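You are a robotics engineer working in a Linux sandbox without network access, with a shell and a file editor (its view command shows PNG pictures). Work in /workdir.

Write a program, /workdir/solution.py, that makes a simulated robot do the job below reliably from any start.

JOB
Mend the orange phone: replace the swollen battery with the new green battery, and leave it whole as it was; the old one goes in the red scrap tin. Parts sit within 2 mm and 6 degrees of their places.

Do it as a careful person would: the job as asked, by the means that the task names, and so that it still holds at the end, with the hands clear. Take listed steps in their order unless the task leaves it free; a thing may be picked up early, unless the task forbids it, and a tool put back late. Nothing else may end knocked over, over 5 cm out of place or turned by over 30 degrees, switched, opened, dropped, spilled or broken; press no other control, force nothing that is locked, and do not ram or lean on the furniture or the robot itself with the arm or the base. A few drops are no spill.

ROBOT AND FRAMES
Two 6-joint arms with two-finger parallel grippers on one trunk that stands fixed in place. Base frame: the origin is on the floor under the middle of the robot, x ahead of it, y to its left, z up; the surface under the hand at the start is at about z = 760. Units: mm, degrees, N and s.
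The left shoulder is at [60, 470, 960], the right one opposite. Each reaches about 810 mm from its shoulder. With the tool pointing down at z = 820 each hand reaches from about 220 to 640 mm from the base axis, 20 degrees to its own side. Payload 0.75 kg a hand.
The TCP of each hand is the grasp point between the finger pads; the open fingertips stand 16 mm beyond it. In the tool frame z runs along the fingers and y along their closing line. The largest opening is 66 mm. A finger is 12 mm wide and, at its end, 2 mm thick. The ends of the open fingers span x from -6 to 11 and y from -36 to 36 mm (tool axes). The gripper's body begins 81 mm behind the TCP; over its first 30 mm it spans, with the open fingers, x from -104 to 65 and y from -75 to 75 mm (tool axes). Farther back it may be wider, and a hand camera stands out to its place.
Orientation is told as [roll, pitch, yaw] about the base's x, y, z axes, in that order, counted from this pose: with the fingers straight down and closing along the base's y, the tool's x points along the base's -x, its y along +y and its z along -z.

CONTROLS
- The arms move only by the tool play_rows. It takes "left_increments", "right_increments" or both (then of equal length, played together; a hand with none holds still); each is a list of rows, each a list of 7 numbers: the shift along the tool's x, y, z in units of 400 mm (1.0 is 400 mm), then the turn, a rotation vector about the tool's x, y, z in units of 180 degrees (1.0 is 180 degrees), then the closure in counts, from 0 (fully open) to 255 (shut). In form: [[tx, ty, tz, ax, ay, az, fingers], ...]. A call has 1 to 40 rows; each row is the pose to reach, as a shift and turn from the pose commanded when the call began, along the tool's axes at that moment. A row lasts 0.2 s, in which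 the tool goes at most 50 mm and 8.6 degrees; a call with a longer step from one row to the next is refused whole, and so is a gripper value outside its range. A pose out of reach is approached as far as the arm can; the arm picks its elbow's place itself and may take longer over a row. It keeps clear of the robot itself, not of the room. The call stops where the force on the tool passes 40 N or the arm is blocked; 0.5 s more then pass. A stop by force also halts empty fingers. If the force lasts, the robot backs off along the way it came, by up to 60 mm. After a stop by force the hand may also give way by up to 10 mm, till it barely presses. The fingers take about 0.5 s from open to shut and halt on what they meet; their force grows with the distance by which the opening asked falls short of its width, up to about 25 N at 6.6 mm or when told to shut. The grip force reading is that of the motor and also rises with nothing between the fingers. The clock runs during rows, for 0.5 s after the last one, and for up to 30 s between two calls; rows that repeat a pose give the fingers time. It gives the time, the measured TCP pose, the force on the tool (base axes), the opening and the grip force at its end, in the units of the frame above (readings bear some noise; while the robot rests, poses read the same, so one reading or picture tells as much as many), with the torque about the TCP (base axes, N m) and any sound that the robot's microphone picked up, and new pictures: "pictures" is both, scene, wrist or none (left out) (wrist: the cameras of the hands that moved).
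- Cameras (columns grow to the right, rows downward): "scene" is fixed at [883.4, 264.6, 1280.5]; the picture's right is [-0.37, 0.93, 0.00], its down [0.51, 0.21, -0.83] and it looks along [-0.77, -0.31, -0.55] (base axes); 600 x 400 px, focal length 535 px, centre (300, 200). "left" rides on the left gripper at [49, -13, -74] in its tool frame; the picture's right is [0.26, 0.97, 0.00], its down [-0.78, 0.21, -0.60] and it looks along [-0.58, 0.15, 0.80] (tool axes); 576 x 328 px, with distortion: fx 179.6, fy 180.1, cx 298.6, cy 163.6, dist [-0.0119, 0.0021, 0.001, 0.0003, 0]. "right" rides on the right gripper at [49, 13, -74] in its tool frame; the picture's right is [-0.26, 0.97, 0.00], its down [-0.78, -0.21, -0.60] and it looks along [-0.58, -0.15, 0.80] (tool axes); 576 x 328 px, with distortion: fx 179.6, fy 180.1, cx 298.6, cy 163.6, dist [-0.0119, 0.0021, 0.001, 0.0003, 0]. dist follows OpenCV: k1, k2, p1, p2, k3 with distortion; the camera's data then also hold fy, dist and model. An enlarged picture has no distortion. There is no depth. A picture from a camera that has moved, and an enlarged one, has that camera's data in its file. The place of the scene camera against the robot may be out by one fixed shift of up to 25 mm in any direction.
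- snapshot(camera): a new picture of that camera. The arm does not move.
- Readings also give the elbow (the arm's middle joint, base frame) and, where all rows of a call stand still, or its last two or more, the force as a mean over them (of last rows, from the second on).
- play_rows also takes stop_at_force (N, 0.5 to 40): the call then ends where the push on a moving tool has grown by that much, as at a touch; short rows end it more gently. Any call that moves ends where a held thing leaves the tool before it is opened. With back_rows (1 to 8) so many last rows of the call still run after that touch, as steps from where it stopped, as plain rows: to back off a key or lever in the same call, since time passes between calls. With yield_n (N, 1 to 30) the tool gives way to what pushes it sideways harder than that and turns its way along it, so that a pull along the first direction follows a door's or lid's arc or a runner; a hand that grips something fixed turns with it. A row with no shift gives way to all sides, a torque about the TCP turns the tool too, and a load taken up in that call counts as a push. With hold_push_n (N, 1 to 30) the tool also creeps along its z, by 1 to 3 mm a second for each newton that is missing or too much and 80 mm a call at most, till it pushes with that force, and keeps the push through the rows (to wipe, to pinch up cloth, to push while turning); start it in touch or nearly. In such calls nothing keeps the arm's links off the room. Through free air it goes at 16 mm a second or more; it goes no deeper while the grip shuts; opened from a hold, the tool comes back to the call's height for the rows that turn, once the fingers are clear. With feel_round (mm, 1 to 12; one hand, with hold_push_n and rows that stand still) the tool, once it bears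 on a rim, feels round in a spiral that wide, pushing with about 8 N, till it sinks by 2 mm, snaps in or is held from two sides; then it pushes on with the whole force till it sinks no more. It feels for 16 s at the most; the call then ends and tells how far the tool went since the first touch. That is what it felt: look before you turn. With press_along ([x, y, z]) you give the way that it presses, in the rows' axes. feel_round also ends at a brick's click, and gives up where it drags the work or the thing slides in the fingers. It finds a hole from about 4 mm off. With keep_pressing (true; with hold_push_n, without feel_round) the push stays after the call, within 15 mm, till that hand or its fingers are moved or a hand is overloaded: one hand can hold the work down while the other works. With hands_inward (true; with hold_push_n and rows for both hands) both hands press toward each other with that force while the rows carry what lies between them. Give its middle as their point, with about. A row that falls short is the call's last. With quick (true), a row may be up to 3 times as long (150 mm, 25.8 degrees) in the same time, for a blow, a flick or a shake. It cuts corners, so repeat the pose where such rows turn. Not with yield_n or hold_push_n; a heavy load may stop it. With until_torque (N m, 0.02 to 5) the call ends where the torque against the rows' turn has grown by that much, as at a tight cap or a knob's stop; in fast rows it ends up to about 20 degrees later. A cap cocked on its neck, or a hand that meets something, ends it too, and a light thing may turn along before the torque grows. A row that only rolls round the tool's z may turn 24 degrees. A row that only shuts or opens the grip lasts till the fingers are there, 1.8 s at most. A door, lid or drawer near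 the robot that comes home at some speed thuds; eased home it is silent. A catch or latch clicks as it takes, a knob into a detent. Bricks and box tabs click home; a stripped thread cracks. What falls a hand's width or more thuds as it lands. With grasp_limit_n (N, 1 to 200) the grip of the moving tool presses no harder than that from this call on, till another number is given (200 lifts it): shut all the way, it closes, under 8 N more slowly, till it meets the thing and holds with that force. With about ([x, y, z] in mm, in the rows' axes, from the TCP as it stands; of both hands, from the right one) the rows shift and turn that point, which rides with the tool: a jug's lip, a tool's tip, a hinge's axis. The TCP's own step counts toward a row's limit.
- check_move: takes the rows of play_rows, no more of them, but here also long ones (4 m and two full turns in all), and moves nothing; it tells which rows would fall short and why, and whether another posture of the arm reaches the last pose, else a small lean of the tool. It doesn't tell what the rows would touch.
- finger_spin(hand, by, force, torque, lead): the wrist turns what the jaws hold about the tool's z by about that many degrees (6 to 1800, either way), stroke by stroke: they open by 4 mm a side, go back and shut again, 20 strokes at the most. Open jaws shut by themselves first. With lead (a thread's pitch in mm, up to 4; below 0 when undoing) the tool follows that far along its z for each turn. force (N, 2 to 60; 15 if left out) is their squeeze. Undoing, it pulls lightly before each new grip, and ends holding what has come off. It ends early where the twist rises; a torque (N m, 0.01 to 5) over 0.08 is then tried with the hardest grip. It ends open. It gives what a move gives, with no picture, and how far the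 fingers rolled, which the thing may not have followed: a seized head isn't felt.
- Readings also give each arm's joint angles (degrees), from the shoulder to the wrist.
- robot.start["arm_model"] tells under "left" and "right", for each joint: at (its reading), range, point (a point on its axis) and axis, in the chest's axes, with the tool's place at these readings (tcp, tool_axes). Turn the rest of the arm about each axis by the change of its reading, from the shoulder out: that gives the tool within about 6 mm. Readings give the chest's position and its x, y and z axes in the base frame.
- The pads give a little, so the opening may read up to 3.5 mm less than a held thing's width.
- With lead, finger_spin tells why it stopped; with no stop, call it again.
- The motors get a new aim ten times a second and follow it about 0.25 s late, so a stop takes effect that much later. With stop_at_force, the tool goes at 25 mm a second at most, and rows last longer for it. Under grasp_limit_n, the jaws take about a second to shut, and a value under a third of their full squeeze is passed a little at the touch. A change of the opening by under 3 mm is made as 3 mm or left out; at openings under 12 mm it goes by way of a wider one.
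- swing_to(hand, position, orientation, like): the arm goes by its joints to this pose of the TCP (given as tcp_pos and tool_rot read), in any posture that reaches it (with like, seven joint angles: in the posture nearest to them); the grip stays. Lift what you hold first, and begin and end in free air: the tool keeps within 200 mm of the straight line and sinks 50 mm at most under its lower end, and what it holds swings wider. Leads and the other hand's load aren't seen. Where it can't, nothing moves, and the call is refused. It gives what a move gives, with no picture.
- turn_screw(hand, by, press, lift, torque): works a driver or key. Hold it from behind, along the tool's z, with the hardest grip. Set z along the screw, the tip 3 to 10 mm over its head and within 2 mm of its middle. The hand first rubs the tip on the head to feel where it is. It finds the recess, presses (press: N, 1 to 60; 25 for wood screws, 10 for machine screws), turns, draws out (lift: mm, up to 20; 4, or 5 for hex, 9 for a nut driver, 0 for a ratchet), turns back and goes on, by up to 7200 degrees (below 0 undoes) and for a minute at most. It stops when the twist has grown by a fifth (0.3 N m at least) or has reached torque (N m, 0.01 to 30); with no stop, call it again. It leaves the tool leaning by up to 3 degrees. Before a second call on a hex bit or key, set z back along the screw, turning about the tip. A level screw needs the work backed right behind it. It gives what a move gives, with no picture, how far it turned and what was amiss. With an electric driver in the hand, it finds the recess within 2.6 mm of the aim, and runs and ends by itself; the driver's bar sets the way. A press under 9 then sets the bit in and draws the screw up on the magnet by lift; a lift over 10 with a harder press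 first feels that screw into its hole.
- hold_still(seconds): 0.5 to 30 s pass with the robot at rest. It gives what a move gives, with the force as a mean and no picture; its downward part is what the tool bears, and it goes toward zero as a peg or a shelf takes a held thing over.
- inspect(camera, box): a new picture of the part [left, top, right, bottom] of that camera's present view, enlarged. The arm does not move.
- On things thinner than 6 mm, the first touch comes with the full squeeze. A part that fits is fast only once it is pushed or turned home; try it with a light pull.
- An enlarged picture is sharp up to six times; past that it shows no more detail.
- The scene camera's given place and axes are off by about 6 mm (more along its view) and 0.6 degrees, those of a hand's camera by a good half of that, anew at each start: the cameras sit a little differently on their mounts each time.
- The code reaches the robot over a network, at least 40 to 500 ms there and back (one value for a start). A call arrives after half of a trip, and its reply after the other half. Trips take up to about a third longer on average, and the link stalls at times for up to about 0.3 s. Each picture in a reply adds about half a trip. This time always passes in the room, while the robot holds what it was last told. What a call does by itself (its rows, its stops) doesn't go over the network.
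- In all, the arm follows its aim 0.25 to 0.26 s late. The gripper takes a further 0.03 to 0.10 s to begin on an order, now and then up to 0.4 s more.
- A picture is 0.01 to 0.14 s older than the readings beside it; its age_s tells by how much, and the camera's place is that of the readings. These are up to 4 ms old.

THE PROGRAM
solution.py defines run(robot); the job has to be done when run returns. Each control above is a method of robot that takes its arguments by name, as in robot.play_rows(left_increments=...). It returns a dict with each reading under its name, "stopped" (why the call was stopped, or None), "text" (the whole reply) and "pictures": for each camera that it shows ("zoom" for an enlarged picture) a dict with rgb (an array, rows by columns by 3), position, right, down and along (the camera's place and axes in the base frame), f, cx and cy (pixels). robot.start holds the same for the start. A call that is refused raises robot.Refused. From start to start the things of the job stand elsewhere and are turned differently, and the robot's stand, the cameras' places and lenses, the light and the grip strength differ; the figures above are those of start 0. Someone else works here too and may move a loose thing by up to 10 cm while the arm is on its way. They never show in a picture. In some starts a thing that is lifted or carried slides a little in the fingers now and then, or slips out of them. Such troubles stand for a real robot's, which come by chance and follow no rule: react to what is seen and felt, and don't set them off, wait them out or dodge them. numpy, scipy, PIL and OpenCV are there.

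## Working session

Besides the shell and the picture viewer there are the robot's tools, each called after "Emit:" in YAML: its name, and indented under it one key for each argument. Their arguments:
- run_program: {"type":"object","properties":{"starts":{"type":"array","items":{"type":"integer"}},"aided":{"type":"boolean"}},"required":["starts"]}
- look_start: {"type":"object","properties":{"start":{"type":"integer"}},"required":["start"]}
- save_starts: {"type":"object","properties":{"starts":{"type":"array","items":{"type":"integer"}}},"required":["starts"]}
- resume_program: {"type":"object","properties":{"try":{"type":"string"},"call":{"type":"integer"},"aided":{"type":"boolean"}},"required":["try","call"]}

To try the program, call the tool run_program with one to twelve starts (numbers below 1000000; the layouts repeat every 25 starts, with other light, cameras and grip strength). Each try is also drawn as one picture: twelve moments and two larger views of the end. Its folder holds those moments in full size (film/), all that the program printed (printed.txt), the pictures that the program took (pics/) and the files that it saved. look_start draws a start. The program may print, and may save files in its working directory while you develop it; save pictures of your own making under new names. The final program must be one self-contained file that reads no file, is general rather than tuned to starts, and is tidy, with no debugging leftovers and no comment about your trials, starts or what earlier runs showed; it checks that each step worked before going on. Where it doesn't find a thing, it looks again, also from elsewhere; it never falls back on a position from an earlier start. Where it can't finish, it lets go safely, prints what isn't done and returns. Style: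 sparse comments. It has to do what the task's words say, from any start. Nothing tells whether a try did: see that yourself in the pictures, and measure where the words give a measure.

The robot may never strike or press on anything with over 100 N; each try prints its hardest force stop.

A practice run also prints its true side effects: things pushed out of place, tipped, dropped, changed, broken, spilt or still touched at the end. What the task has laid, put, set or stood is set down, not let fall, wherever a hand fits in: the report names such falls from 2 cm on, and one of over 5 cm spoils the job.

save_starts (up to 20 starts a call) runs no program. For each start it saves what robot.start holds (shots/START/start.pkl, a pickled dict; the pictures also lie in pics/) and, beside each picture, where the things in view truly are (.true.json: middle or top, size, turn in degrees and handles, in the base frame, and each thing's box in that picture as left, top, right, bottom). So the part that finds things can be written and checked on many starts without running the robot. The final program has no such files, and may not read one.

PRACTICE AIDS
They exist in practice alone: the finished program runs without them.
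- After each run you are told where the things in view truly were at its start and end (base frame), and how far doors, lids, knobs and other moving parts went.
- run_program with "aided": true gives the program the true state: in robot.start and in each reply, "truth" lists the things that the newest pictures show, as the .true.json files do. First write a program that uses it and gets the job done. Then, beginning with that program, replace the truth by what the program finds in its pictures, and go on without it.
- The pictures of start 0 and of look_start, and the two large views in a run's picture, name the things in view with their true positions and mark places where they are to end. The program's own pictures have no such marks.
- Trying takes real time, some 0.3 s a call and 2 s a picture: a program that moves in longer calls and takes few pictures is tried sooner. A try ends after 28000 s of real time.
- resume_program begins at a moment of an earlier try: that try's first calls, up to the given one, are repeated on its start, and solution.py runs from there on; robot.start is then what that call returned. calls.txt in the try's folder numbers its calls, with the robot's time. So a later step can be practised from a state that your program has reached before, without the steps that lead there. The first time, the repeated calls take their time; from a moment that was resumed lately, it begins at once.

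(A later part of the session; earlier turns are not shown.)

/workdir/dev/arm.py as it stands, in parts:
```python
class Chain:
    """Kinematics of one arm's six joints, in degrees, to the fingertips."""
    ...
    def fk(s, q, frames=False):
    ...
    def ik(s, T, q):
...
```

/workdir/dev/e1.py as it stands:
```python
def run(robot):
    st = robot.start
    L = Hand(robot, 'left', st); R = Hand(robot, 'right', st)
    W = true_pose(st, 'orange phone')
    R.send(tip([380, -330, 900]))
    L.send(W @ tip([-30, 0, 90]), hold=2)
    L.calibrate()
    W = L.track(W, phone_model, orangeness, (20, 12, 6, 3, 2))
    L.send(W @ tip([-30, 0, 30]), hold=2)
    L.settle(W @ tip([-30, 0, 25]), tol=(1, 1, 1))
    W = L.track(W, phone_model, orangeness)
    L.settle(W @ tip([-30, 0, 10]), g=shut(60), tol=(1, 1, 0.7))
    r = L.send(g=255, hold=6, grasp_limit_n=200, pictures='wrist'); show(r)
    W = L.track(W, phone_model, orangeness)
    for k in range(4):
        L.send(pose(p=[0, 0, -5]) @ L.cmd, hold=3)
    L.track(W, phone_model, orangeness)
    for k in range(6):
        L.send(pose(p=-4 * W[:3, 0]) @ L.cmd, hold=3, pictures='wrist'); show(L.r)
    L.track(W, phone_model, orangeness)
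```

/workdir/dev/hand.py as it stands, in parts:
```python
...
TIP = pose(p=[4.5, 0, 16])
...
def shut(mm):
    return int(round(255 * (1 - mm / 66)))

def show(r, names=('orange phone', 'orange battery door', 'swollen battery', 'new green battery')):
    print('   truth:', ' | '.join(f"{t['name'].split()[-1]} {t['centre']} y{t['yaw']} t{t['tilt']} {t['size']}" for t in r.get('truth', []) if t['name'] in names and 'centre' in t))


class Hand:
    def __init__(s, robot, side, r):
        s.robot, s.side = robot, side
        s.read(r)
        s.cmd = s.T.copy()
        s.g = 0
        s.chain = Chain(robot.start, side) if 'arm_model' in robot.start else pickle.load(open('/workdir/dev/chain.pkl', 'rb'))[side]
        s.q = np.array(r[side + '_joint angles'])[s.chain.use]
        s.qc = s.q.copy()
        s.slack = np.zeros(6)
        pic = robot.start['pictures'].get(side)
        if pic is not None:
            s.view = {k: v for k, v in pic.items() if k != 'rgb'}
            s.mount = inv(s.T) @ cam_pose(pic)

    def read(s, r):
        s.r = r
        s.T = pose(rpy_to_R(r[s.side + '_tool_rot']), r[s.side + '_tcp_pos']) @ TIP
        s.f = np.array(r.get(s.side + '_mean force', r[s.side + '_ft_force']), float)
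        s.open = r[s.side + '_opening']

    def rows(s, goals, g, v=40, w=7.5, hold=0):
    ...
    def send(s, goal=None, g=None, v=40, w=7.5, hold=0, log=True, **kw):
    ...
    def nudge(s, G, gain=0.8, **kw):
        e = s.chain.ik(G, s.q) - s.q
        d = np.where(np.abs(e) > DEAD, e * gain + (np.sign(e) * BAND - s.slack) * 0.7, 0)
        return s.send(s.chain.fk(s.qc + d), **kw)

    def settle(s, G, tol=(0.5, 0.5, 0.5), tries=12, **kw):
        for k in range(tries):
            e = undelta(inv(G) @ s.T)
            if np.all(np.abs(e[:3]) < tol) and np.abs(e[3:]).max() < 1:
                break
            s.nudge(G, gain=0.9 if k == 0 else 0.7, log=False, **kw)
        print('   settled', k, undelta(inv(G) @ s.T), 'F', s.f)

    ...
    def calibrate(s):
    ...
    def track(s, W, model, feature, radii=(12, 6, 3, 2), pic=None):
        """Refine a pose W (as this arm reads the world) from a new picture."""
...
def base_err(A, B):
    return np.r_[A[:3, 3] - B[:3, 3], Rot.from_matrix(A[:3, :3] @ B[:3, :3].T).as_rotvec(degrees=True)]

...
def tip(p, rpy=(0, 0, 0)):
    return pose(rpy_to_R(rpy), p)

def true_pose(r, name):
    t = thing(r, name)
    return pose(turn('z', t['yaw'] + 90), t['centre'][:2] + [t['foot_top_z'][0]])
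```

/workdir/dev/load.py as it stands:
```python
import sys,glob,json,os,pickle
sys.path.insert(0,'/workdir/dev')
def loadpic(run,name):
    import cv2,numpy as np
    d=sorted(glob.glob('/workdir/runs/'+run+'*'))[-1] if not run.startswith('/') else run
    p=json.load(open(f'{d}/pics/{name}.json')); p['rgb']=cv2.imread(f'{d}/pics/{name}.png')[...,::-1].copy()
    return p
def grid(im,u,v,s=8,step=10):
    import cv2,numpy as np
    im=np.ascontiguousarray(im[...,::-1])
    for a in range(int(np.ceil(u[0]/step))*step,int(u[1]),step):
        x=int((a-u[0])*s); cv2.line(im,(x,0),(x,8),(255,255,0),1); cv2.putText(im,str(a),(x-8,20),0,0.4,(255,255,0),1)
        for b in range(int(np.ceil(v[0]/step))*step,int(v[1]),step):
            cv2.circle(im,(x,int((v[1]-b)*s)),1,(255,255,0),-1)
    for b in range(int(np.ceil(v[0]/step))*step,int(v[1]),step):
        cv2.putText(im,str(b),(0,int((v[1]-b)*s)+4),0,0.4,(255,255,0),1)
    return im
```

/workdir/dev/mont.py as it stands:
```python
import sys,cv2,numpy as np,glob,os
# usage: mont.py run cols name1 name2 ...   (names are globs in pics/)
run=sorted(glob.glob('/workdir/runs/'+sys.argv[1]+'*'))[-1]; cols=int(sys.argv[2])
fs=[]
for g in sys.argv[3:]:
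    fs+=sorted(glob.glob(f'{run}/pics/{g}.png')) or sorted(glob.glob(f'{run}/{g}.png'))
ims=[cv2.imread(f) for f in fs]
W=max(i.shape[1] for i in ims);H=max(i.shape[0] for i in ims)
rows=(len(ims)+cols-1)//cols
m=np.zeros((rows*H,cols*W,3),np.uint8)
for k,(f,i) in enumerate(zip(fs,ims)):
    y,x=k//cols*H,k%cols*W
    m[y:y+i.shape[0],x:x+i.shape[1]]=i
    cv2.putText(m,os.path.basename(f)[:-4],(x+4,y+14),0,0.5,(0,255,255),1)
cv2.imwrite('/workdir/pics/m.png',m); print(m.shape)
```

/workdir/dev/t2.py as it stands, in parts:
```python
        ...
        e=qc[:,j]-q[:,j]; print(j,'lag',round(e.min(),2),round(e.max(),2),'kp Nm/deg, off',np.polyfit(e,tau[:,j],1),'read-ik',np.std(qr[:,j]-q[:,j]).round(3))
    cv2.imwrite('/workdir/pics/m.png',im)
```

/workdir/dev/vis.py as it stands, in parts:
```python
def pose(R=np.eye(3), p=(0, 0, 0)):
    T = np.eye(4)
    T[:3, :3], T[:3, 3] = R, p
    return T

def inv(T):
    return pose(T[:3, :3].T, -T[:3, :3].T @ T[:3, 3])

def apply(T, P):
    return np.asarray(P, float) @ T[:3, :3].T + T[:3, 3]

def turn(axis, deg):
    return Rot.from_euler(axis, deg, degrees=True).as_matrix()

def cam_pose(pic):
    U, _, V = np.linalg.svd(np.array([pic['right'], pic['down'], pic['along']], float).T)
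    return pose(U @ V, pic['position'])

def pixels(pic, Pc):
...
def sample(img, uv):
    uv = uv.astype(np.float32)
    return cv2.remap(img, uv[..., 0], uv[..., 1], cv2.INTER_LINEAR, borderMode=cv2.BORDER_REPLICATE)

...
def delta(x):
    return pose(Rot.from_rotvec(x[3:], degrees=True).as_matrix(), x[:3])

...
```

```bash
cd /workdir; cat > dev/t1.py <<'EOF'
exec(open('/workdir/dev/load.py').read())
for f in ('base','vis','hand','arm'): exec(open(f'/workdir/dev/{f}.py').read())
ims=[]
for i in range(25):
    d=pickle.load(open(f'shots/{i}/start.pkl','rb')); pic=d['pictures']['scene']
    X,Y=np.meshgrid(np.arange(620,220,-2.),np.arange(400,-300,-2.),indexing='ij')
    im=sample(pic['rgb'],pixels(pic,apply(inv(cam_pose(pic)),np.stack([X,Y,np.full_like(X,762)],-1))))[...,::-1].copy()
    for x in (300,400,500): cv2.line(im,(0,(620-x)//2),(349,(620-x)//2),(255,255,0))
    cv2.line(im,(200,0),(200,199),(255,255,0))
    for sy in (470,-470): cv2.circle(im,((400-sy)//2,280),290,(255,0,255))
    cv2.putText(im,str(i),(4,14),0,0.5,(255,255,255)); ims.append(im)
cv2.imwrite('pics/m.png',np.vstack([np.hstack(ims[r*5:r*5+5]) for r in range(5)]))
EOF
python3 dev/t1.py
```

```text
(no output)
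```

View /workdir/pics/m.png

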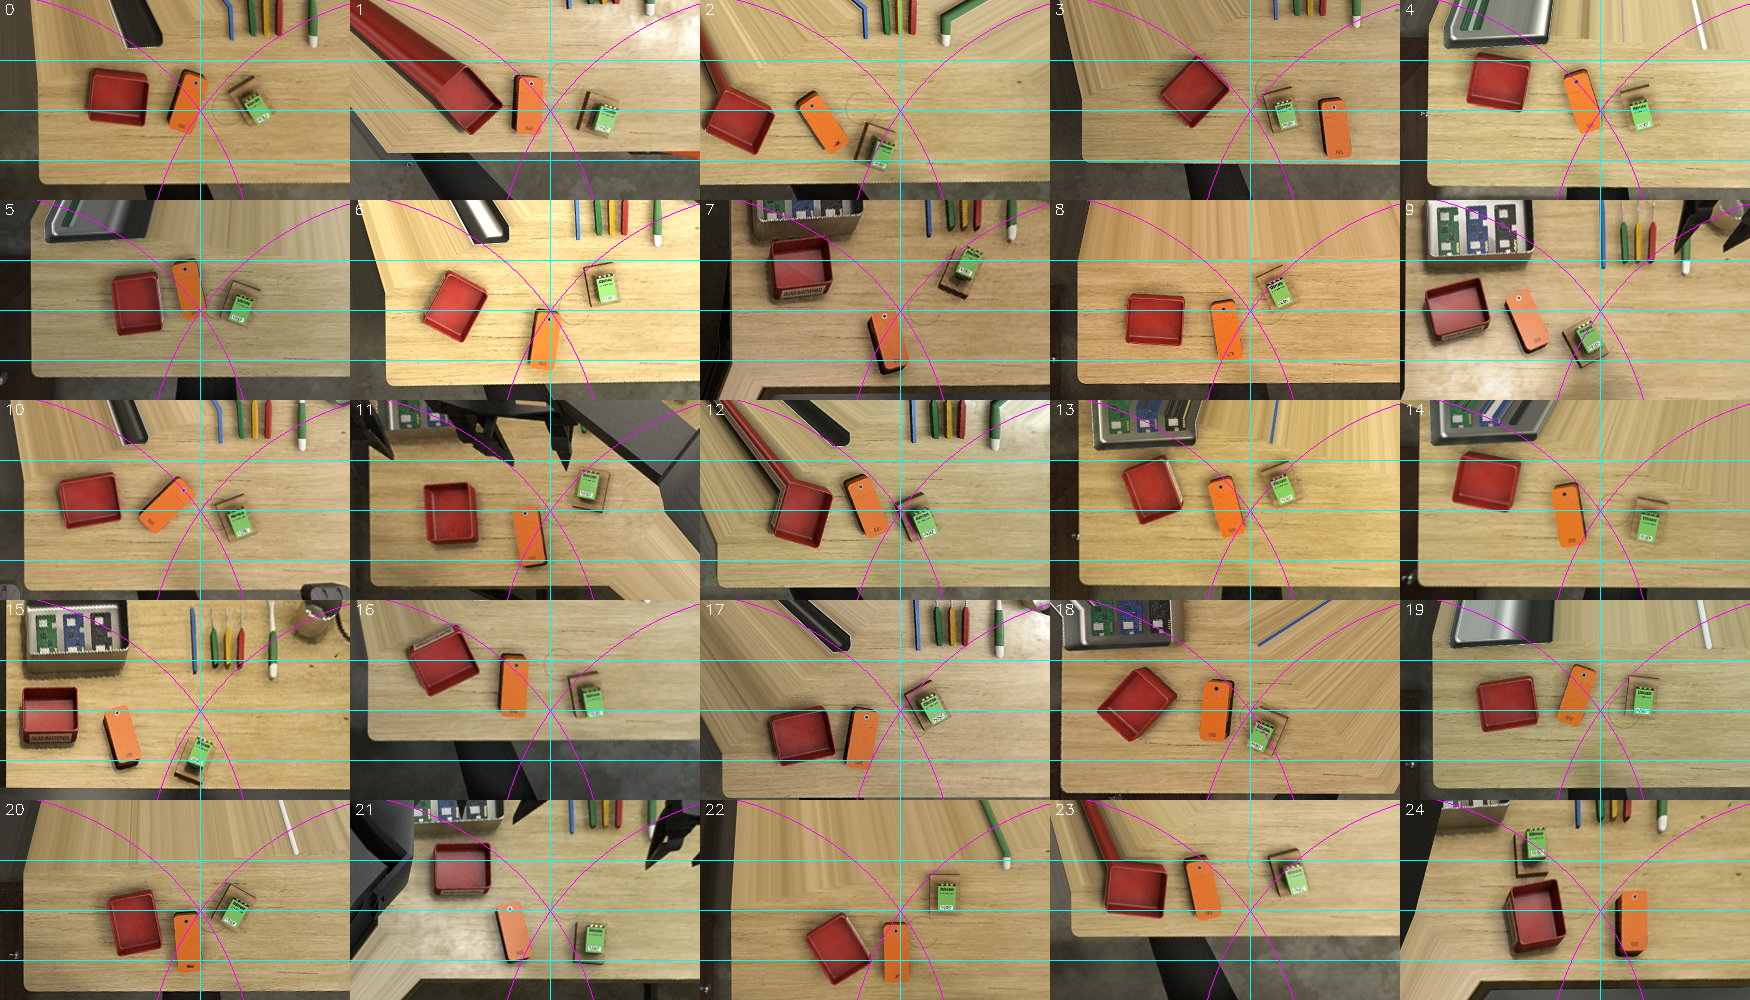

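```bash
cd /workdir; cat > dev/e1.py <<'EOF'
def run(robot):
    st = robot.start
    L = Hand(robot, 'left', st); R = Hand(robot, 'right', st)
    W = true_pose(st, 'orange phone')
    R.send(tip([380, -330, 900]))
    R.calibrate()
    L.send(W @ tip([-30, 0, 90]), hold=2)
    L.calibrate()
    W = L.track(W, phone_model, orangeness, (20, 12, 6, 3, 2))
    L.send(W @ tip([0, 0, 25]), hold=2)
    W = L.track(W, phone_model, orangeness)
    L.settle(W @ tip([0, 0, 6]), tol=(2, 1.5, 1.5))
    r = L.send(g=255, hold=6, grasp_limit_n=15)
    W = L.track(W, phone_model, orangeness)
    grip = inv(W) @ L.T
    W2 = pose(turn('z', -90), [335, 10, 760])
    W2 = W @ inv(true_pose(st, 'orange phone')) @ W2
    up = pose(p=[0, 0, 30])
    L.send([up @ L.cmd, up @ W2 @ grip, pose(p=[0, 0, 5]) @ W2 @ grip], v=15, w=6)
    L.settle(pose(p=[0, 0, -1]) @ W2 @ grip, tol=(3, 3, 1.5), tries=3)
    L.send(g=0, hold=3)
    L.send(pose(p=[0, 0, 60]) @ L.cmd, pictures='both'); show(L.r)
    W = L.track(W2, phone_model, orangeness, (20, 12, 6, 3, 2))
    Wt = true_pose(L.r, 'orange phone')
    L.send([W @ tip([-60, 0, 110], [0, 0, 90]), W @ tip([-120, 0, 110], [0, 0, 179])])
    R.send(Wt @ tip([60, 0, 60], [0, 30, 0]), hold=2, pictures='both')
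    WR = R.track(Wt, phone_model, orangeness, (20, 12, 6, 3, 2))
    R.settle(WR @ tip([44, 0, 25], [0, 30, 0]), tol=(2, 2, 2))
    WR = R.track(WR, phone_model, orangeness)
    R.settle(WR @ tip([42, 0, 5], [0, 30, 0]), tol=(1, 1, 1))
    R.send(g=255, hold=6, grasp_limit_n=200, pictures='both'); show(R.r)
    WR = R.track(WR, phone_model, orangeness)
    L.send(W @ tip([-30, 0, 50], [0, 0, 180]), hold=2, pictures='both')
    W = L.track(W, phone_model, orangeness, (20, 12, 6, 3, 2))
    L.settle(W @ tip([-30, 0, 25], [0, 0, 180]), tol=(1, 1, 1))
    W = L.track(W, phone_model, orangeness)
    L.settle(W @ tip([-30, 0, 10], [0, 0, 180]), g=shut(60), tol=(1, 1, 0.7))
    r = L.send(g=255, hold=6, grasp_limit_n=200, pictures='both'); show(r)
    W = L.track(W, phone_model, orangeness)
    G = L.T.copy()
    for k in range(6):
        L.nudge(pose(p=-3 * (k + 1) * W[:3, 0]) @ G, hold=2, pictures='both'); show(L.r)
    L.track(W, phone_model, orangeness)
EOF
cat dev/base.py dev/vis.py dev/hand.py dev/arm.py dev/e1.py > solution.py
```

```text
(no output)
```

Emit:
run_program:
  starts: [0]
  aided: true

```text
start 0: the program ran to its end; ended at 73 s after 52 calls; force stops 0; side effects: rp phone is still touched; rp cover is still touched; picture: runs/012_start0/film.png
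truly, at the start (base frame, mm): orange phone middle [422.0, 54.0, 767.0], turned -109.0 degrees; new green battery middle [419.0, -75.0, 779.0], turned -59.0 degrees; orange battery door middle [408.0, 59.0, 772.0], turned -109.0 degrees; red scrap tin top [437.0, 191.0, 764.0], turned -97.0 degrees; battery rest middle [419.0, -75.0, 768.0], turned -59.0 degrees; red scrap tin middle [437.0, 191.0, 771.0], turned -97.0 degrees; star screwdriver middle [612.0, -102.0, 765.0], turned 1.0 degrees; flat screwdriver middle [612.0, -74.0, 765.0], turned 4.0 degrees; cross-head screwdriver middle [612.0, -130.0, 765.0], turned -2.0 degrees
truly, at the end (base frame, mm): orange phone middle [322.0, 23.0, 772.0], turned 180.0 degrees; new green battery middle [419.0, -75.0, 779.0], turned -59.0 degrees; orange battery door middle [322.0, 39.0, 776.0], turned 179.0 degrees; red scrap tin top [437.0, 191.0, 764.0], turned -97.0 degrees; battery rest middle [419.0, -75.0, 768.0], turned -59.0 degrees; red scrap tin middle [437.0, 191.0, 771.0], turned -97.0 degrees; flat screwdriver middle [612.0, -74.0, 765.0], turned 4.0 degrees; star screwdriver middle [612.0, -102.0, 765.0], turned 1.0 degrees; cross-head screwdriver middle [612.0, -130.0, 765.0], turned -2.0 degrees; plastic pry tool middle [610.0, -35.0, 762.0], turned 2.0 degrees; scrap tray middle [610.0, 210.0, 775.0], turned -87.0 degrees; cleaning brush middle [620.0, -195.0, 768.0], turned 0.0 degrees
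 1.5]
   seen: tip in object [ -31.45    0.3    25.04   -0.55    0.32 -179.82] q 0.6 0.15
   settled 6 [ 0.23  0.95  0.11 -0.04  0.13  0.22] F [ 2.8 -4.7 -1.8]
t61.4 left g255 at [329.85  45.18 768.6 ] lag [-1.46  0.74 -9.73  0.9   0.72 -0.26] F [ 1.31 -2.71 -0.07] open 48.9 24.3  
   truth: phone [329.0, 15.0, 767.0] y-180.0 t1 [48.0, 112.0, 14.0] | battery [419.0, -75.0, 779.0] y-59.0 t0 [34.0, 53.0, 5.0] | door [329.0, 30.0, 772.0] y-180.0 t1 [50.0, 82.0, 5.0]
   seen: tip in object [-30.93   0.     9.85   0.49   0.51 179.75] q 0.59 0.15
t63.6 left g255 at [328.26  46.08 768.8 ] lag [-3.12 -1.13 -9.31  0.93  0.73 -0.23] F [ 3.   -5.91  0.04] open 48.9 25.1  
   truth: phone [328.0, 16.0, 767.0] y-180.0 t1 [48.0, 112.0, 14.0] | battery [419.0, -75.0, 779.0] y-59.0 t0 [34.0, 53.0, 5.0] | door [327.0, 31.0, 772.0] y-179.0 t1 [50.0, 82.0, 5.0]
t65.3 left g255 at [326.18  47.52 768.71] lag [-6.74 -3.77 -9.35  0.73  0.64 -0.08] F [ 2.44 -7.63  0.05] open 48.9 25.3  
   truth: phone [326.0, 17.0, 768.0] y-179.0 t1 [48.0, 112.0, 14.0] | battery [419.0, -75.0, 779.0] y-59.0 t0 [34.0, 53.0, 5.0] | door [325.0, 32.0, 772.0] y-179.0 t1 [50.0, 82.0, 5.0]
t67.0 left g255 at [325.17  48.46 769.03] lag [-11.07  -8.01  -9.07   0.5    0.64  -0.14] F [ 2.2  -8.94  0.17] open 48.9 25.5  
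   truth: phone [325.0, 18.0, 768.0] y-180.0 t0 [48.0, 112.0, 14.0] | battery [419.0, -75.0, 779.0] y-59.0 t0 [34.0, 53.0, 5.0] | door [325.0, 33.0, 772.0] y-180.0 t1 [50.0, 82.0, 5.0]
t68.7 left g255 at [324.51  50.52 770.97] lag [-15.72 -13.41  -7.13  -0.42   0.57  -0.74] F [  1.39 -11.6    0.4 ] open 48.9 25.2  
   truth: phone [324.0, 20.0, 770.0] y180.0 t1 [48.0, 112.0, 14.0] | battery [419.0, -75.0, 779.0] y-59.0 t0 [34.0, 53.0, 5.0] | door [324.0, 35.0, 774.0] y180.0 t1 [50.0, 82.0, 5.0]
t70.4 left g255 at [323.8   52.85 772.86] lag [-20.78 -19.66  -5.1   -1.02   0.54  -1.43] F [  1.02 -13.65  -3.57] open 48.9 25.0  
   truth: phone [323.0, 22.0, 772.0] y180.0 t1 [48.0, 112.0, 14.0] | battery [419.0, -75.0, 779.0] y-59.0 t0 [34.0, 53.0, 5.0] | door [323.0, 38.0, 776.0] y180.0 t1 [50.0, 82.0, 5.0]
t72.1 left g255 at [323.54  53.81 772.74] lag [-23.66 -31.06   6.74  -2.47  -0.03  -2.35] F [ -1.45 -14.03   0.16] open 48.9 25.7  
   truth: phone [322.0, 23.0, 772.0] y180.0 t1 [48.0, 112.0, 14.0] | battery [419.0, -75.0, 779.0] y-59.0 t0 [34.0, 53.0, 5.0] | door [322.0, 39.0, 776.0] y179.0 t1 [50.0, 82.0, 5.0]
   seen: tip in object [-47.79  -8.45   5.26  -0.25   5.73 178.92] q 0.2 0.18
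```

```bash
cd /workdir; head -38 runs/012*/printed.txt | cut -c1-230; ls runs/012*/pics | grep png | tr '\n' ' '
```

```text
t2.3 right g0 at [ 379.96 -327.3   905.39] lag [-0.04  2.7   5.39  0.7  -0.2   0.  ] F [ 0.  -0.7  1.5] open 66.0 0.1  
right calib [ 1.27  5.17 -4.26  0.27  0.17 -0.39] 1.0 0.11
t5.4 left g0 at [391.78  65.22 849.22] lag [-1.86  1.46 -0.78  0.29  0.22  0.3 ] F [-2.76  3.5  -0.19] open 66.0 0.0  
left calib [-0.26  2.1   0.67 -0.39 -0.01  0.22] 0.85 0.13
   seen: tip in object [-32.72  -0.72  90.54  -1.59   0.91   4.14] q 0.96 0.14
t8.1 left g0 at [420.53  54.84 784.32] lag [-3.   -0.05  0.3   0.29  0.51  0.17] F [-3.24  3.73  0.21] open 66.0 0.0  
   seen: tip in object [-1.66 -1.47 25.65  0.14  0.25  0.28] q 0.99 0.16
   settled 5 [-0.77  0.72  0.15 -0.14  0.04  0.21] F [ 4.1 -3.6 -1.8]
t16.9 left g255 at [424.33  55.48 765.88] lag [ -2.82   3.39 -13.7    1.06   1.14   0.16] F [ 3.71 -4.22 -0.43] open 47.6 13.5  
   seen: tip in object [ 1.93 -0.09  7.23 -0.13 -0.1   0.02] q 0.73 0.16
t21.5 left g255 at [332.48  13.26 774.62] lag [ 0.11 -3.69  6.27 -0.18 -0.23  0.28] F [ 0.  -0.6  0.3] open 47.6 14.1  
   settled 2 [-2.1  -0.02 -3.1  -0.35 -0.47  0.31] F [-1.3  1.8 15.7]
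t26.4 left g0 at [334.92  19.15 758.64] lag [ 0.78 -2.64  4.59 -0.31 -0.24  0.13] F [-0.72  1.15  2.46] open 65.7 0.1  
t27.6 left g0 at [331.04  25.04 798.6 ] lag [ -3.1    3.25 -15.46   1.47   0.73   0.28] F [ 0.6 -0.5 -2.9] open 65.7 0.1  
   truth: phone [330.0, 14.0, 767.0] y180.0 t0 [48.0, 112.0, 14.0] | battery [419.0, -75.0, 779.0] y-59.0 t0 [34.0, 53.0, 5.0] | door [330.0, 30.0, 772.0] y180.0 t0 [50.0, 82.0, 5.0]
   seen: tip in object [-8.83 -0.8  39.95 -2.1   1.7   0.26] q 0.99 0.18
t34.0 left g0 at [336.83 132.11 867.44] lag [-1.26 -1.74 -4.48  0.54  0.71 -0.46] F [ 2.6 -4.3 -0.8] open 65.7 0.1  
t37.8 right g0 at [327.6  -49.28 821.01] lag [-2.4  -3.28  1.01  0.1   0.    0.5 ] F [-1.39 -1.84  1.13] open 66.0 0.1  
   seen: tip in object [63.59 -1.44 60.34 -2.34 30.46 -0.14] q 0.74 0.14
   settled 2 [-0.54  0.2   1.66  0.02 -0.04  0.19] F [-1.9 -1.1  1.8]
   seen: tip in object [44.16  2.06 22.34 -6.45 29.74 -3.39] q 0.73 0.14
   settled 3 [ 0.73  0.23  0.23 -0.16  0.04  0.34] F [ 3.6  2.3 -0.2]
t46.9 right g255 at [329.47 -27.23 766.49] lag [-0.23  0.2  -4.42  0.05  0.38  0.1 ] F [ 2.22  2.42 -0.1 ] open 47.8 24.9  
   truth: phone [329.0, 15.0, 768.0] y-180.0 t1 [48.0, 112.0, 14.0] | battery [419.0, -75.0, 779.0] y-59.0 t0 [34.0, 53.0, 5.0] | door [329.0, 30.0, 772.0] y-180.0 t1 [50.0, 82.0, 5.0]
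   seen: tip in object [41.67  0.78  4.38 10.65 29.8   5.03] q 0.68 0.15
t49.5 left g0 at [334.74  45.1  811.29] lag [ 1.62 -0.7   2.   -0.21  0.01  0.01] F [-1.9   3.06  0.34] open 65.7 0.0  
   seen: tip in object [-30.69   4.59  51.64   0.05  -0.42 179.89] q 0.64 0.13
   settled 2 [-0.85  0.46  0.6   0.25 -0.03 -0.2 ] F [ 0.5 -0.5  1.5]
   seen: tip in object [ -31.45    0.3    25.04   -0.55    0.32 -179.82] q 0.6 0.15
   settled 6 [ 0.23  0.95  0.11 -0.04  0.13  0.22] F [ 2.8 -4.7 -1.8]
t61.4 left g255 at [329.85  45.18 768.6 ] lag [-1.46  0.74 -9.73  0.9   0.72 -0.26] F [ 1.31 -2.71 -0.07] open 48.9 24.3  
   truth: phone [329.0, 15.0, 767.0] y-180.0 t1 [48.0, 112.0, 14.0] | battery [419.0, -75.0, 779.0] y-59.0 t0 [34.0, 53.0, 5.0] | door [329.0, 30.0, 772.0] y-180.0 t1 [50.0, 82.0, 5.0]
   seen: tip in object [-30.93   0.     9.85   0.49   0.51 179.75] q 0.59 0.15
t63.6 left g255 at [328.26  46.08 768.8 ] lag [-3.12 -1.13 -9.31  0.93  0.73 -0.23] F [ 3.   -5.91  0.04] open 48.9 25.1  
   truth: phone [328.0, 16.0, 767.0] y-180.0 t1 [48.0, 112.0, 14.0] | battery [419.0, -75.0, 779.0] y-59.0 t0 [34.0, 53.0, 5.0] | door [327.0, 31.0, 772.0] y-179.0 t1 [50.0, 82.0, 5.0]
t65.3 left g255 at [326.18  47.52 768.71] lag [-6.74 -3.77 -9.35  0.73  0.64 -0.08] F [ 2.44 -7.63  0.05] open 48.9 25.3  
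   truth: phone [326.0, 17.0, 768.0] y-179.0 t1 [48.0, 112.0, 14.0] | battery [419.0, -75.0, 779.0] y-59.0 t0 [34.0, 53.0, 5.0] | door [325.0, 32.0, 772.0] y-179.0 t1 [50.0, 82.0, 5.0]
t67.0 left g255 at [325.17  48.46 769.03] lag [-11.07  -8.01  -9.07   0.5    0.64  -0.14] F [ 2.2  -8.94  0.17] open 48.9 25.5  
000_left.png 000_right.png 000_scene.png 002_zoom.png 005_zoom.png 006_zoom.png 008_zoom.png 017_zoom.png 024_left.png 024_scene.png 025_zoom.png 028_right.png 028_scene.png 029_zoom.png 032_zoom.png 037_right.png 037_scene.png 038_zoom.png 039_left.png 039_scene.png 040_zoom.png 043_zoom.png 051_left.png 051_scene.png 052_zoom.png 053_left.png 053_scene.png 054_left.png 054_scene.png 055_left.png 055_scene.png 056_left.png 056_scene.png 057_left.png 057_scene.png 058_left.png 058_scene.png 059_zoom.png 
```

```bash
cd /workdir; python3 dev/mont.py 012 3 037_right 038_zoom 039_left 051_scene 051_left 058_left
```

```text
(800, 1800, 3)
```

View /workdir/pics/m.png

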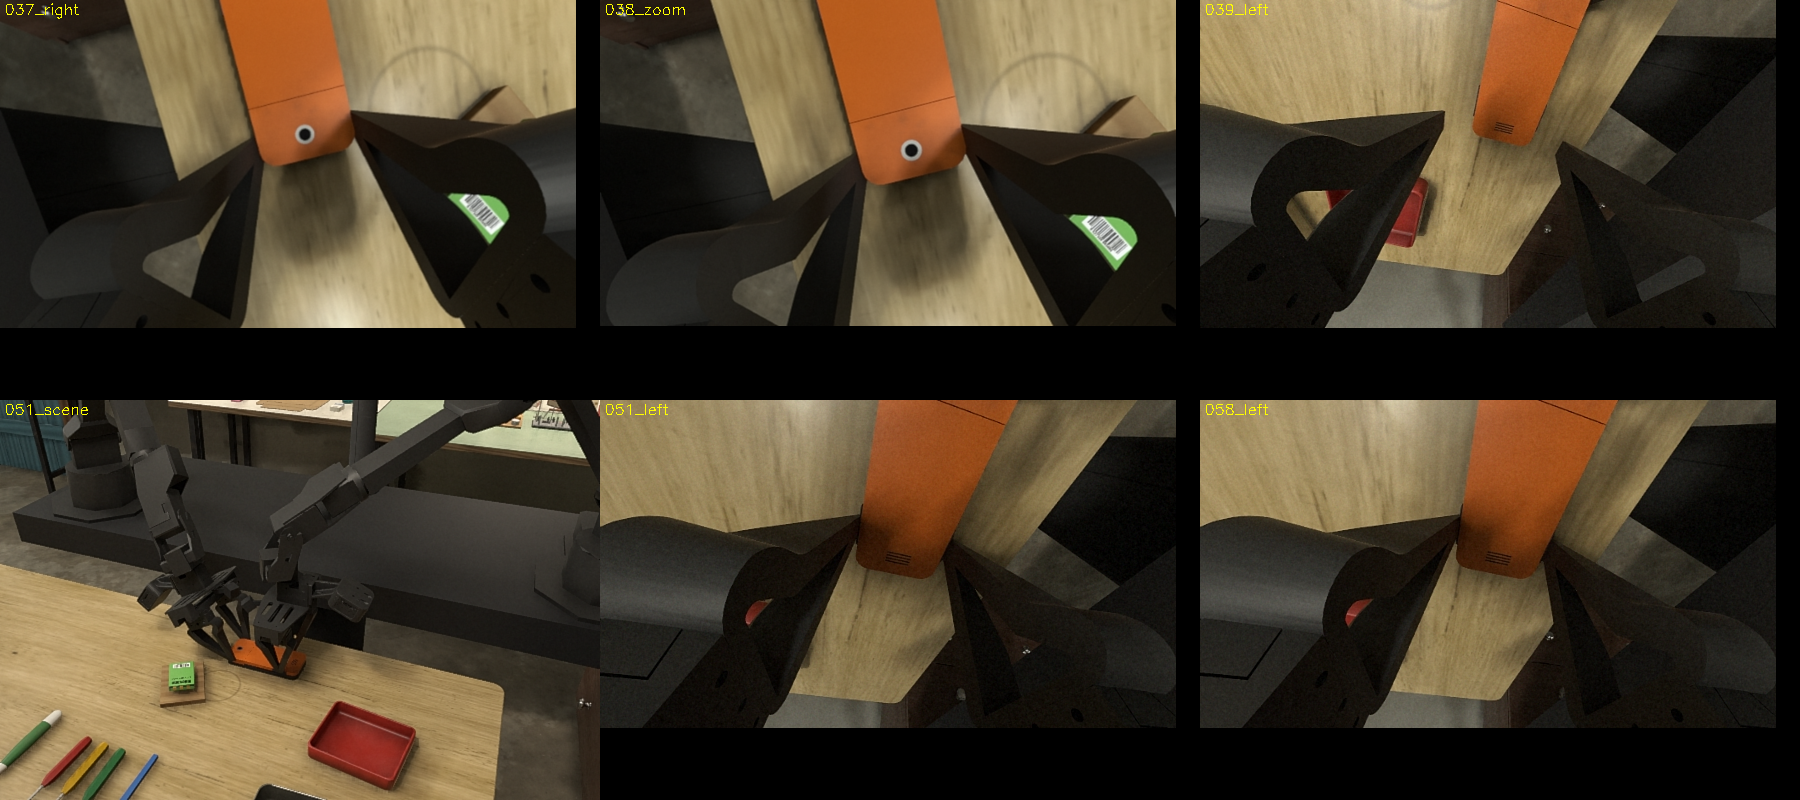

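```bash
cd /workdir; sed -n 42,48p runs/012*/calls.txt; python3 - <<'EOF'
s=open('dev/hand.py').read()
s=s.replace("s.chain = Chain(robot.start, side) if 'arm_model' in robot.start else pickle.load(open('/workdir/dev/chain.pkl', 'rb'))[side]","s.chain = Chain(robot.start, side)")
s+='''
def both(L, R, GL, GR, hold=1, **kw):
    a, b = L.rows([GL], L.g), R.rows([GR], R.g)
    n = max(len(a), len(b)) + hold
    r = L.robot.play_rows(left_increments=a + [a[-1]] * (n - len(a)), right_increments=b + [b[-1]] * (n - len(b)), **kw)
    for h, G in ((L, GL), (R, GR)):
        h.read(r); h.cmd = G.copy()
        h.q = h.chain.ik(h.T, h.q); h.qc = h.chain.ik(h.cmd, h.q)
        print(f"t{r['time_s']} {h.side} at", h.T[:3, 3], 'lag', base_err(h.T, h.cmd), 'F', h.f, 'open', h.open, r['stopped'] or '', [l for l in r['text'].split('\\n') if 'sound' in l or 'hear' in l] or '')
    return r
'''
open('dev/hand.py','w').write(s)
EOF
cat > dev/e1.py <<'EOF'
def run(robot):
    st = robot.start
    print(list(st))
    try:
        print(len(open('/workdir/dev/base.py').read()))
    except Exception as e:
        print(e)
    L = Hand(robot, 'left', st); R = Hand(robot, 'right', st)
    L.g = R.g = 255
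    u = np.array([0, -1, 0])
    for k in range(9):
        r = both(L, R, pose(p=-5 * u + [0, 0, -0.5]) @ L.cmd, pose(p=5 * u + [0, 0, -0.5]) @ R.cmd, hold=2, pictures='wrist'); show(r)
EOF
cat dev/base.py dev/vis.py dev/hand.py dev/arm.py dev/e1.py > solution.py
```

```text
42 58.0 s play_rows
43 59.0 s play_rows
44 61.4 s play_rows
45 62.0 s inspect
46 63.6 s play_rows
47 65.3 s play_rows
48 67.0 s play_rows
```

Emit:
resume_program:
  try: "012_start0"
  call: 44
  aided: true

```text
start 0: the program ran to its end; ended at 77 s after 9 calls; force stops 0; side effects: rp phone is still touched; rp cover is still touched; picture: runs/013_start0/film.png
truly, at the start (base frame, mm): orange phone middle [422.0, 54.0, 767.0], turned -109.0 degrees; new green battery middle [419.0, -75.0, 779.0], turned -59.0 degrees; orange battery door middle [408.0, 59.0, 772.0], turned -109.0 degrees; red scrap tin top [437.0, 191.0, 764.0], turned -97.0 degrees; battery rest middle [419.0, -75.0, 768.0], turned -59.0 degrees; red scrap tin middle [437.0, 191.0, 771.0], turned -97.0 degrees; star screwdriver middle [612.0, -102.0, 765.0], turned 1.0 degrees; flat screwdriver middle [612.0, -74.0, 765.0], turned 4.0 degrees; cross-head screwdriver middle [612.0, -130.0, 765.0], turned -2.0 degrees
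truly, at the end (base frame, mm): orange phone middle [328.0, -24.0, 768.0], turned -180.0 degrees; new green battery middle [419.0, -75.0, 779.0], turned -59.0 degrees; orange battery door middle [327.0, 67.0, 793.0], turned -180.0 degrees; swollen battery middle [324.0, 42.0, 770.0], turned -175.0 degrees; red scrap tin top [437.0, 191.0, 764.0], turned -97.0 degrees; battery rest middle [419.0, -75.0, 768.0], turned -59.0 degrees; red scrap tin middle [437.0, 191.0, 771.0], turned -97.0 degrees; flat screwdriver middle [612.0, -74.0, 765.0], turned 4.0 degrees; star screwdriver middle [612.0, -102.0, 765.0], turned 1.0 degrees; cross-head screwdriver middle [612.0, -130.0, 765.0], turned -2.0 degrees; plastic pry tool middle [610.0, -35.0, 762.0], turned 2.0 degrees; cleaning brush middle [620.0, -195.0, 768.0], turned 0.0 degrees; scrap tray middle [610.0, 210.0, 775.0], turned -87.0 degrees
[34.0, 53.0, 5.0] | door [316.0, 30.0, 779.0] y-180.0 t2 [50.0, 82.0, 5.0]
t70.1 left at [317.14  48.92 775.58] lag [-12.7  -21.56   9.48  -2.36  -0.6   -0.9 ] F [  2.24 -17.62  -2.32] open 49.0  ['heard: pop, pop']
t70.1 right at [316.89 -35.41 773.28] lag [-12.38  17.14   9.11   1.     0.     1.35] F [ 1.71 15.5  -1.46] open 47.8  ['heard: pop, pop']
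   truth: phone [317.0, 8.0, 771.0] y-180.0 t4 [48.0, 112.0, 14.0] | battery [419.0, -75.0, 779.0] y-59.0 t0 [34.0, 53.0, 5.0] | door [317.0, 32.0, 780.0] y-180.0 t6 [50.0, 82.0, 5.0] | battery [317.0, 19.0, 776.0] y-180.0 t9 [34.0, 53.0, 5.0]
t71.7 left at [330.57  66.61 776.03] lag [ 0.72 -8.87 10.43 -1.66 -0.78  0.09] F [ 1.23 -4.64  4.41] open 49.0  
t71.7 right at [326.93 -53.44 766.17] lag [-2.34  4.1   2.5   0.06  0.53 -0.3 ] F [ 1.4   4.48 -0.41] open 47.7  
   truth: phone [327.0, -10.0, 768.0] y-180.0 t1 [48.0, 112.0, 14.0] | battery [419.0, -75.0, 779.0] y-59.0 t0 [34.0, 53.0, 5.0] | door [329.0, 54.0, 793.0] y180.0 t51 [50.0, 82.0, 5.0] | battery [328.0, 28.0, 796.0] y179.0 t90 [34.0, 53.0, 5.0]
t73.5 left at [330.08  70.64 775.92] lag [ 0.23 -9.84 10.82 -1.56 -0.78  0.19] F [ 2.97 -6.16  3.83] open 49.0  
t73.5 right at [326.32 -57.41 766.2 ] lag [-2.95  5.13  3.03  0.17  0.36 -0.1 ] F [1.46 3.05 1.1 ] open 47.7  
   truth: phone [326.0, -14.0, 768.0] y-180.0 t2 [48.0, 112.0, 14.0] | battery [419.0, -75.0, 779.0] y-59.0 t0 [34.0, 53.0, 5.0] | door [329.0, 58.0, 793.0] y180.0 t51 [50.0, 82.0, 5.0] | battery [327.0, 29.0, 796.0] y178.0 t99 [34.0, 53.0, 5.0]
t75.2 left at [329.01  74.51 776.23] lag [ -0.83 -10.97  11.63  -1.67  -0.88   0.29] F [ 2.61 -6.56  4.61] open 49.0  
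t75.2 right at [327.75 -61.52 766.1 ] lag [-1.52  6.03  3.43  0.18  0.27 -0.15] F [1.14 2.92 1.72] open 47.7  
   truth: phone [328.0, -18.0, 768.0] y-180.0 t2 [48.0, 112.0, 14.0] | battery [419.0, -75.0, 779.0] y-59.0 t0 [34.0, 53.0, 5.0] | door [328.0, 62.0, 793.0] y-180.0 t52 [50.0, 82.0, 5.0] | battery [325.0, 37.0, 772.0] y-173.0 t178 [34.0, 53.0, 5.0]
t76.9 left at [328.69  79.61 776.03] lag [ -1.16 -10.86  11.93  -1.66  -0.78   0.29] F [ 2.27 -6.73  4.21] open 49.0  
t76.9 right at [327.42 -68.21 766.2 ] lag [-1.85  4.33  4.03  0.17  0.36 -0.1 ] F [1.51 2.86 0.53] open 47.7  
   truth: phone [328.0, -24.0, 768.0] y-180.0 t2 [48.0, 112.0, 14.0] | battery [419.0, -75.0, 779.0] y-59.0 t0 [34.0, 53.0, 5.0] | door [327.0, 67.0, 793.0] y-180.0 t52 [50.0, 82.0, 5.0] | battery [324.0, 42.0, 770.0] y-175.0 t164 [34.0, 53.0, 5.0]
```

```bash
cd /workdir; head -16 runs/013*/printed.txt | cut -c1-250; ls runs/013*/pics | grep png | tr '\n' ' '; python3 dev/mont.py 013 3 '*[4589]_left' '*[4589]_right'
```

```text
['stopped', 'text', 'time_s', 'left_tcp_pos', 'left_tool_rot', 'left_ft_force', 'left_mean force', 'left_torque', 'left_opening', 'left_finger_force', 'left_joint angles', 'left_elbow', 'right_tcp_pos', 'right_tool_rot', 'right_ft_force', 'right_mean
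2125
t63.2 left at [325.88  44.79 768.62] lag [-3.97 -5.69  0.52 -0.31 -0.08  0.1 ] F [ 2.4  -7.86  0.4 ] open 48.9  
t63.2 right at [325.6  -27.7  766.61] lag [-3.67  4.85  0.44  0.19  0.1   0.25] F [ 2.19  6.37 -0.01] open 47.7  
   truth: phone [325.0, 14.0, 767.0] y-179.0 t1 [48.0, 112.0, 14.0] | battery [419.0, -75.0, 779.0] y-59.0 t0 [34.0, 53.0, 5.0] | door [325.0, 30.0, 772.0] y-180.0 t1 [50.0, 82.0, 5.0]
t64.9 left at [323.11  44.65 770.16] lag [ -6.74 -10.83   2.56  -0.82  -0.24  -0.11] F [  2.65 -10.47  -0.4 ] open 48.9  
t64.9 right at [322.78 -28.08 769.03] lag [-6.49  9.47  3.36  0.29  0.11  0.35] F [ 1.51  8.59 -1.62] open 47.7  
   truth: phone [322.0, 14.0, 769.0] y-180.0 t1 [48.0, 112.0, 14.0] | battery [419.0, -75.0, 779.0] y-59.0 t0 [34.0, 53.0, 5.0] | door [322.0, 29.0, 774.0] y-180.0 t1 [50.0, 82.0, 5.0]
t66.6 left at [320.44  45.02 772.62] lag [ -9.4  -15.46   5.52  -1.63  -0.37  -0.11] F [  2.84 -14.26  -3.11] open 48.9  
t66.6 right at [320.02 -27.99 771.81] lag [-9.26 14.56  6.64  0.7   0.06  0.7 ] F [ 1.   12.09 -1.57] open 47.7  
   truth: phone [320.0, 15.0, 772.0] y-180.0 t1 [48.0, 112.0, 14.0] | battery [419.0, -75.0, 779.0] y-59.0 t0 [34.0, 53.0, 5.0] | door [320.0, 30.0, 776.0] y-180.0 t2 [50.0, 82.0, 5.0]
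t68.3 left at [316.87  44.89 775.09] lag [-12.97 -20.58   8.49  -2.45  -0.51  -0.2 ] F [  2.77 -17.3   -3.02] open 49.0  
t68.3 right at [316.54 -28.28 774.52] lag [-12.73  19.27   9.85   1.2    0.1    1.  ] F [ 1.71 15.66 -1.35] open 47.6  
   truth: phone [316.0, 14.0, 775.0] y-179.0 t2 [48.0, 112.0, 14.0] | battery [419.0, -75.0, 779.0] y-59.0 t0 [34.0, 53.0, 5.0] | door [316.0, 30.0, 779.0] y-180.0 t2 [50.0, 82.0, 5.0]
t70.1 left at [317.14  48.92 775.58] lag [-12.7  -21.56   9.48  -2.36  -0.6   -0.9 ] F [  2.24 -17.62  -2.32] open 49.0  ['heard: pop, pop']
t70.1 right at [316.89 -35.41 773.28] lag [-12.38  17.14   9.11   1.     0.     1.35] F [ 1.71 15.5  -1.46] open 47.8  ['heard: pop, pop']
055_left.png 055_scene.png 056_left.png 056_right.png 057_left.png 057_right.png 058_left.png 058_right.png 060_left.png 060_right.png 061_left.png 061_right.png 062_left.png 062_right.png 064_left.png 064_right.png 065_left.png 065_right.png 066_left.png 066_right.png (984, 1728, 3)
```

View /workdir/pics/m.png

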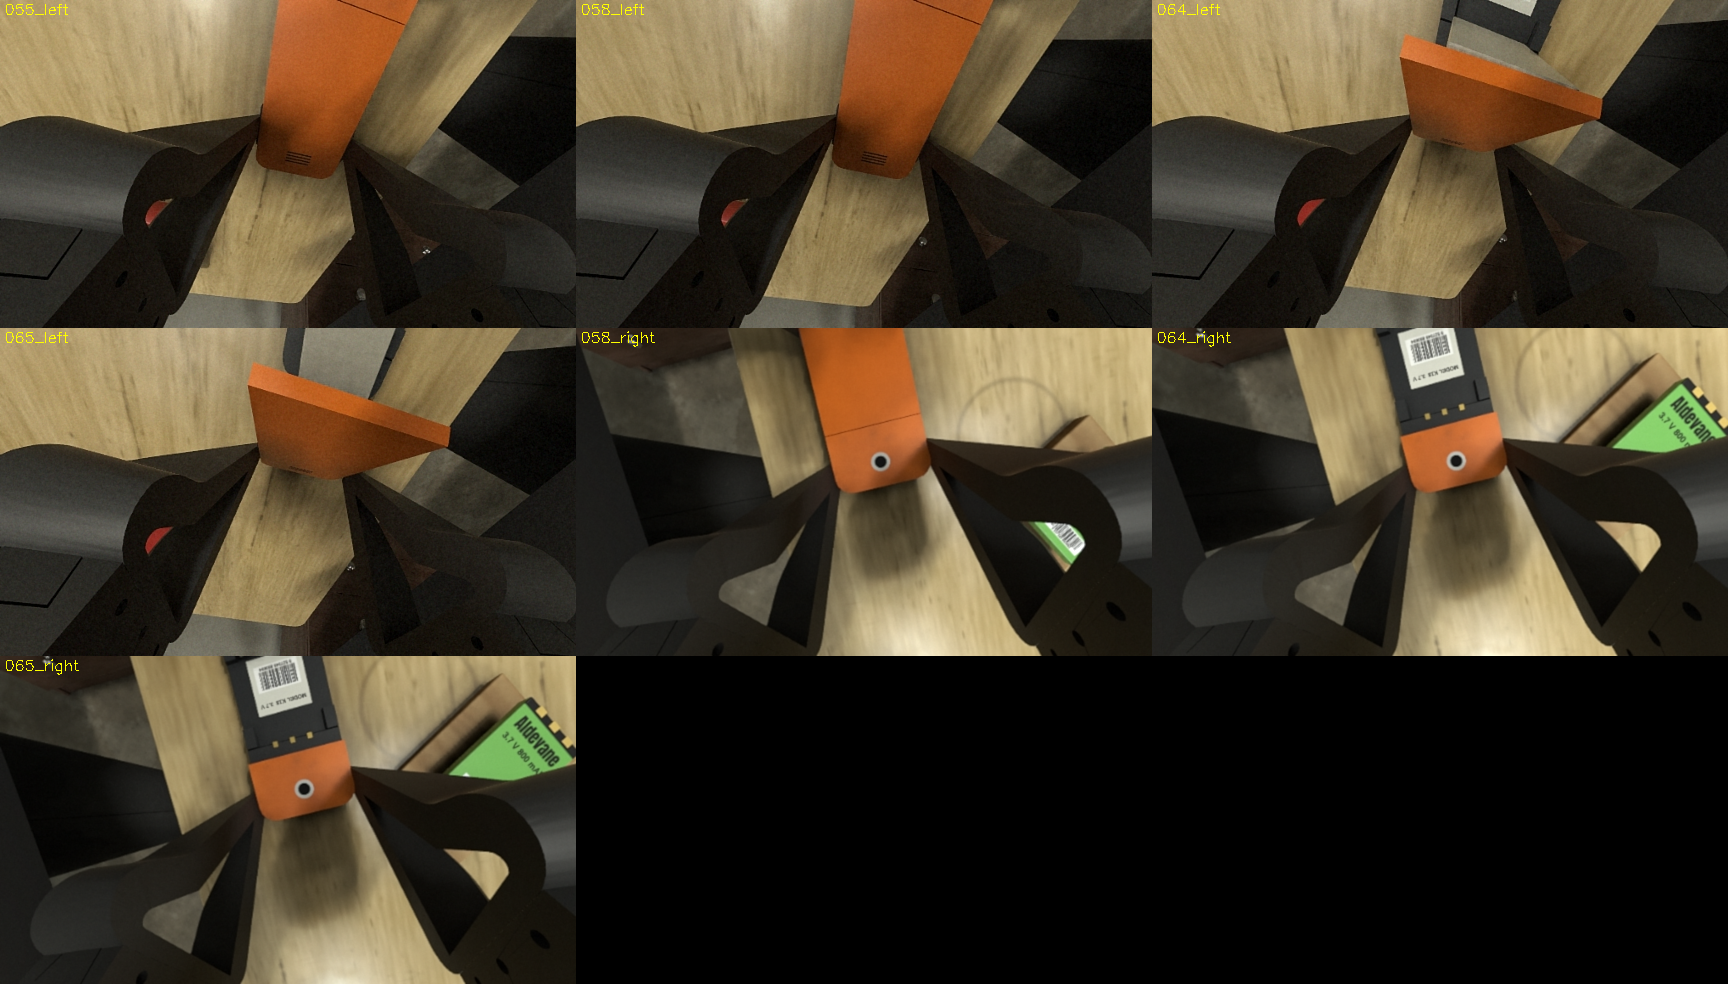

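```bash
cd /workdir; cat > dev/e1.py <<'EOF'
def run(robot):
    st = robot.start
    L = Hand(robot, 'left', st); R = Hand(robot, 'right', st)
    log = []
    rng = np.random.default_rng(1)
    for H, G in ((L, tip([330, 80, 760], [0, 0, 90])), (R, tip([330, -200, 760], [0, 30, -90]))):
        H.send(pose(p=[0, 0, 40]) @ G, g=255)
        H.send(G, v=10)
        for k in range(22):
            d = np.r_[rng.uniform(-14, 14, 2), rng.uniform(-28, -4), rng.uniform(-2, 2, 3)]
            r = H.send(pose(p=d[:3]) @ G @ delta(np.r_[0, 0, 0, d[3:]]), hold=5, v=10, log=False)
            if r['stopped']: print(r['text']); break
            J = H.chain.fk(H.q, True)[1]
            M = np.array(r[H.side + '_torque']) + np.cross(((H.T @ inv(TIP))[:3, 3] - H.T[:3, 3]) / 1000, H.f)
            log.append((H.side, H.qc, H.q, J, H.f, M))
        H.send(pose(p=[0, 0, 100]) @ G)
    pickle.dump(log, open('log.pkl', 'wb'))
EOF
cat dev/base.py dev/vis.py dev/hand.py dev/arm.py dev/e1.py > solution.py
cat > dev/t2.py <<'EOF'
import pickle,glob,sys,numpy as np
np.set_printoptions(suppress=True,precision=2,linewidth=200)
for f in sorted(glob.glob(f'/workdir/runs/{sys.argv[1]}*/log.pkl')):
    log=pickle.load(open(f,'rb'))
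    for side in ('left','right'):
        l=[x for x in log if x[0]==side]
        e=np.array([x[1]-x[2] for x in l]); tau=np.array([-(x[3][:3].T@x[4]*180/np.pi/1000+x[3][3:].T@x[5]) for x in l])
        print(f[-18:],side,'kp',np.array([np.polyfit(e[:,j],tau[:,j],1)[0] for j in range(6)]),'e at zero',np.array([np.polyfit(tau[:,j],e[:,j],1)[1] for j in range(6)]),'corr',np.array([np.corrcoef(e[:,j],tau[:,j])[0,1] for j in range(6)]))
        if f.endswith('start0/log.pkl') and side=='left': print(np.c_[e,tau][:10])
EOF
```

```text
(no output)
```

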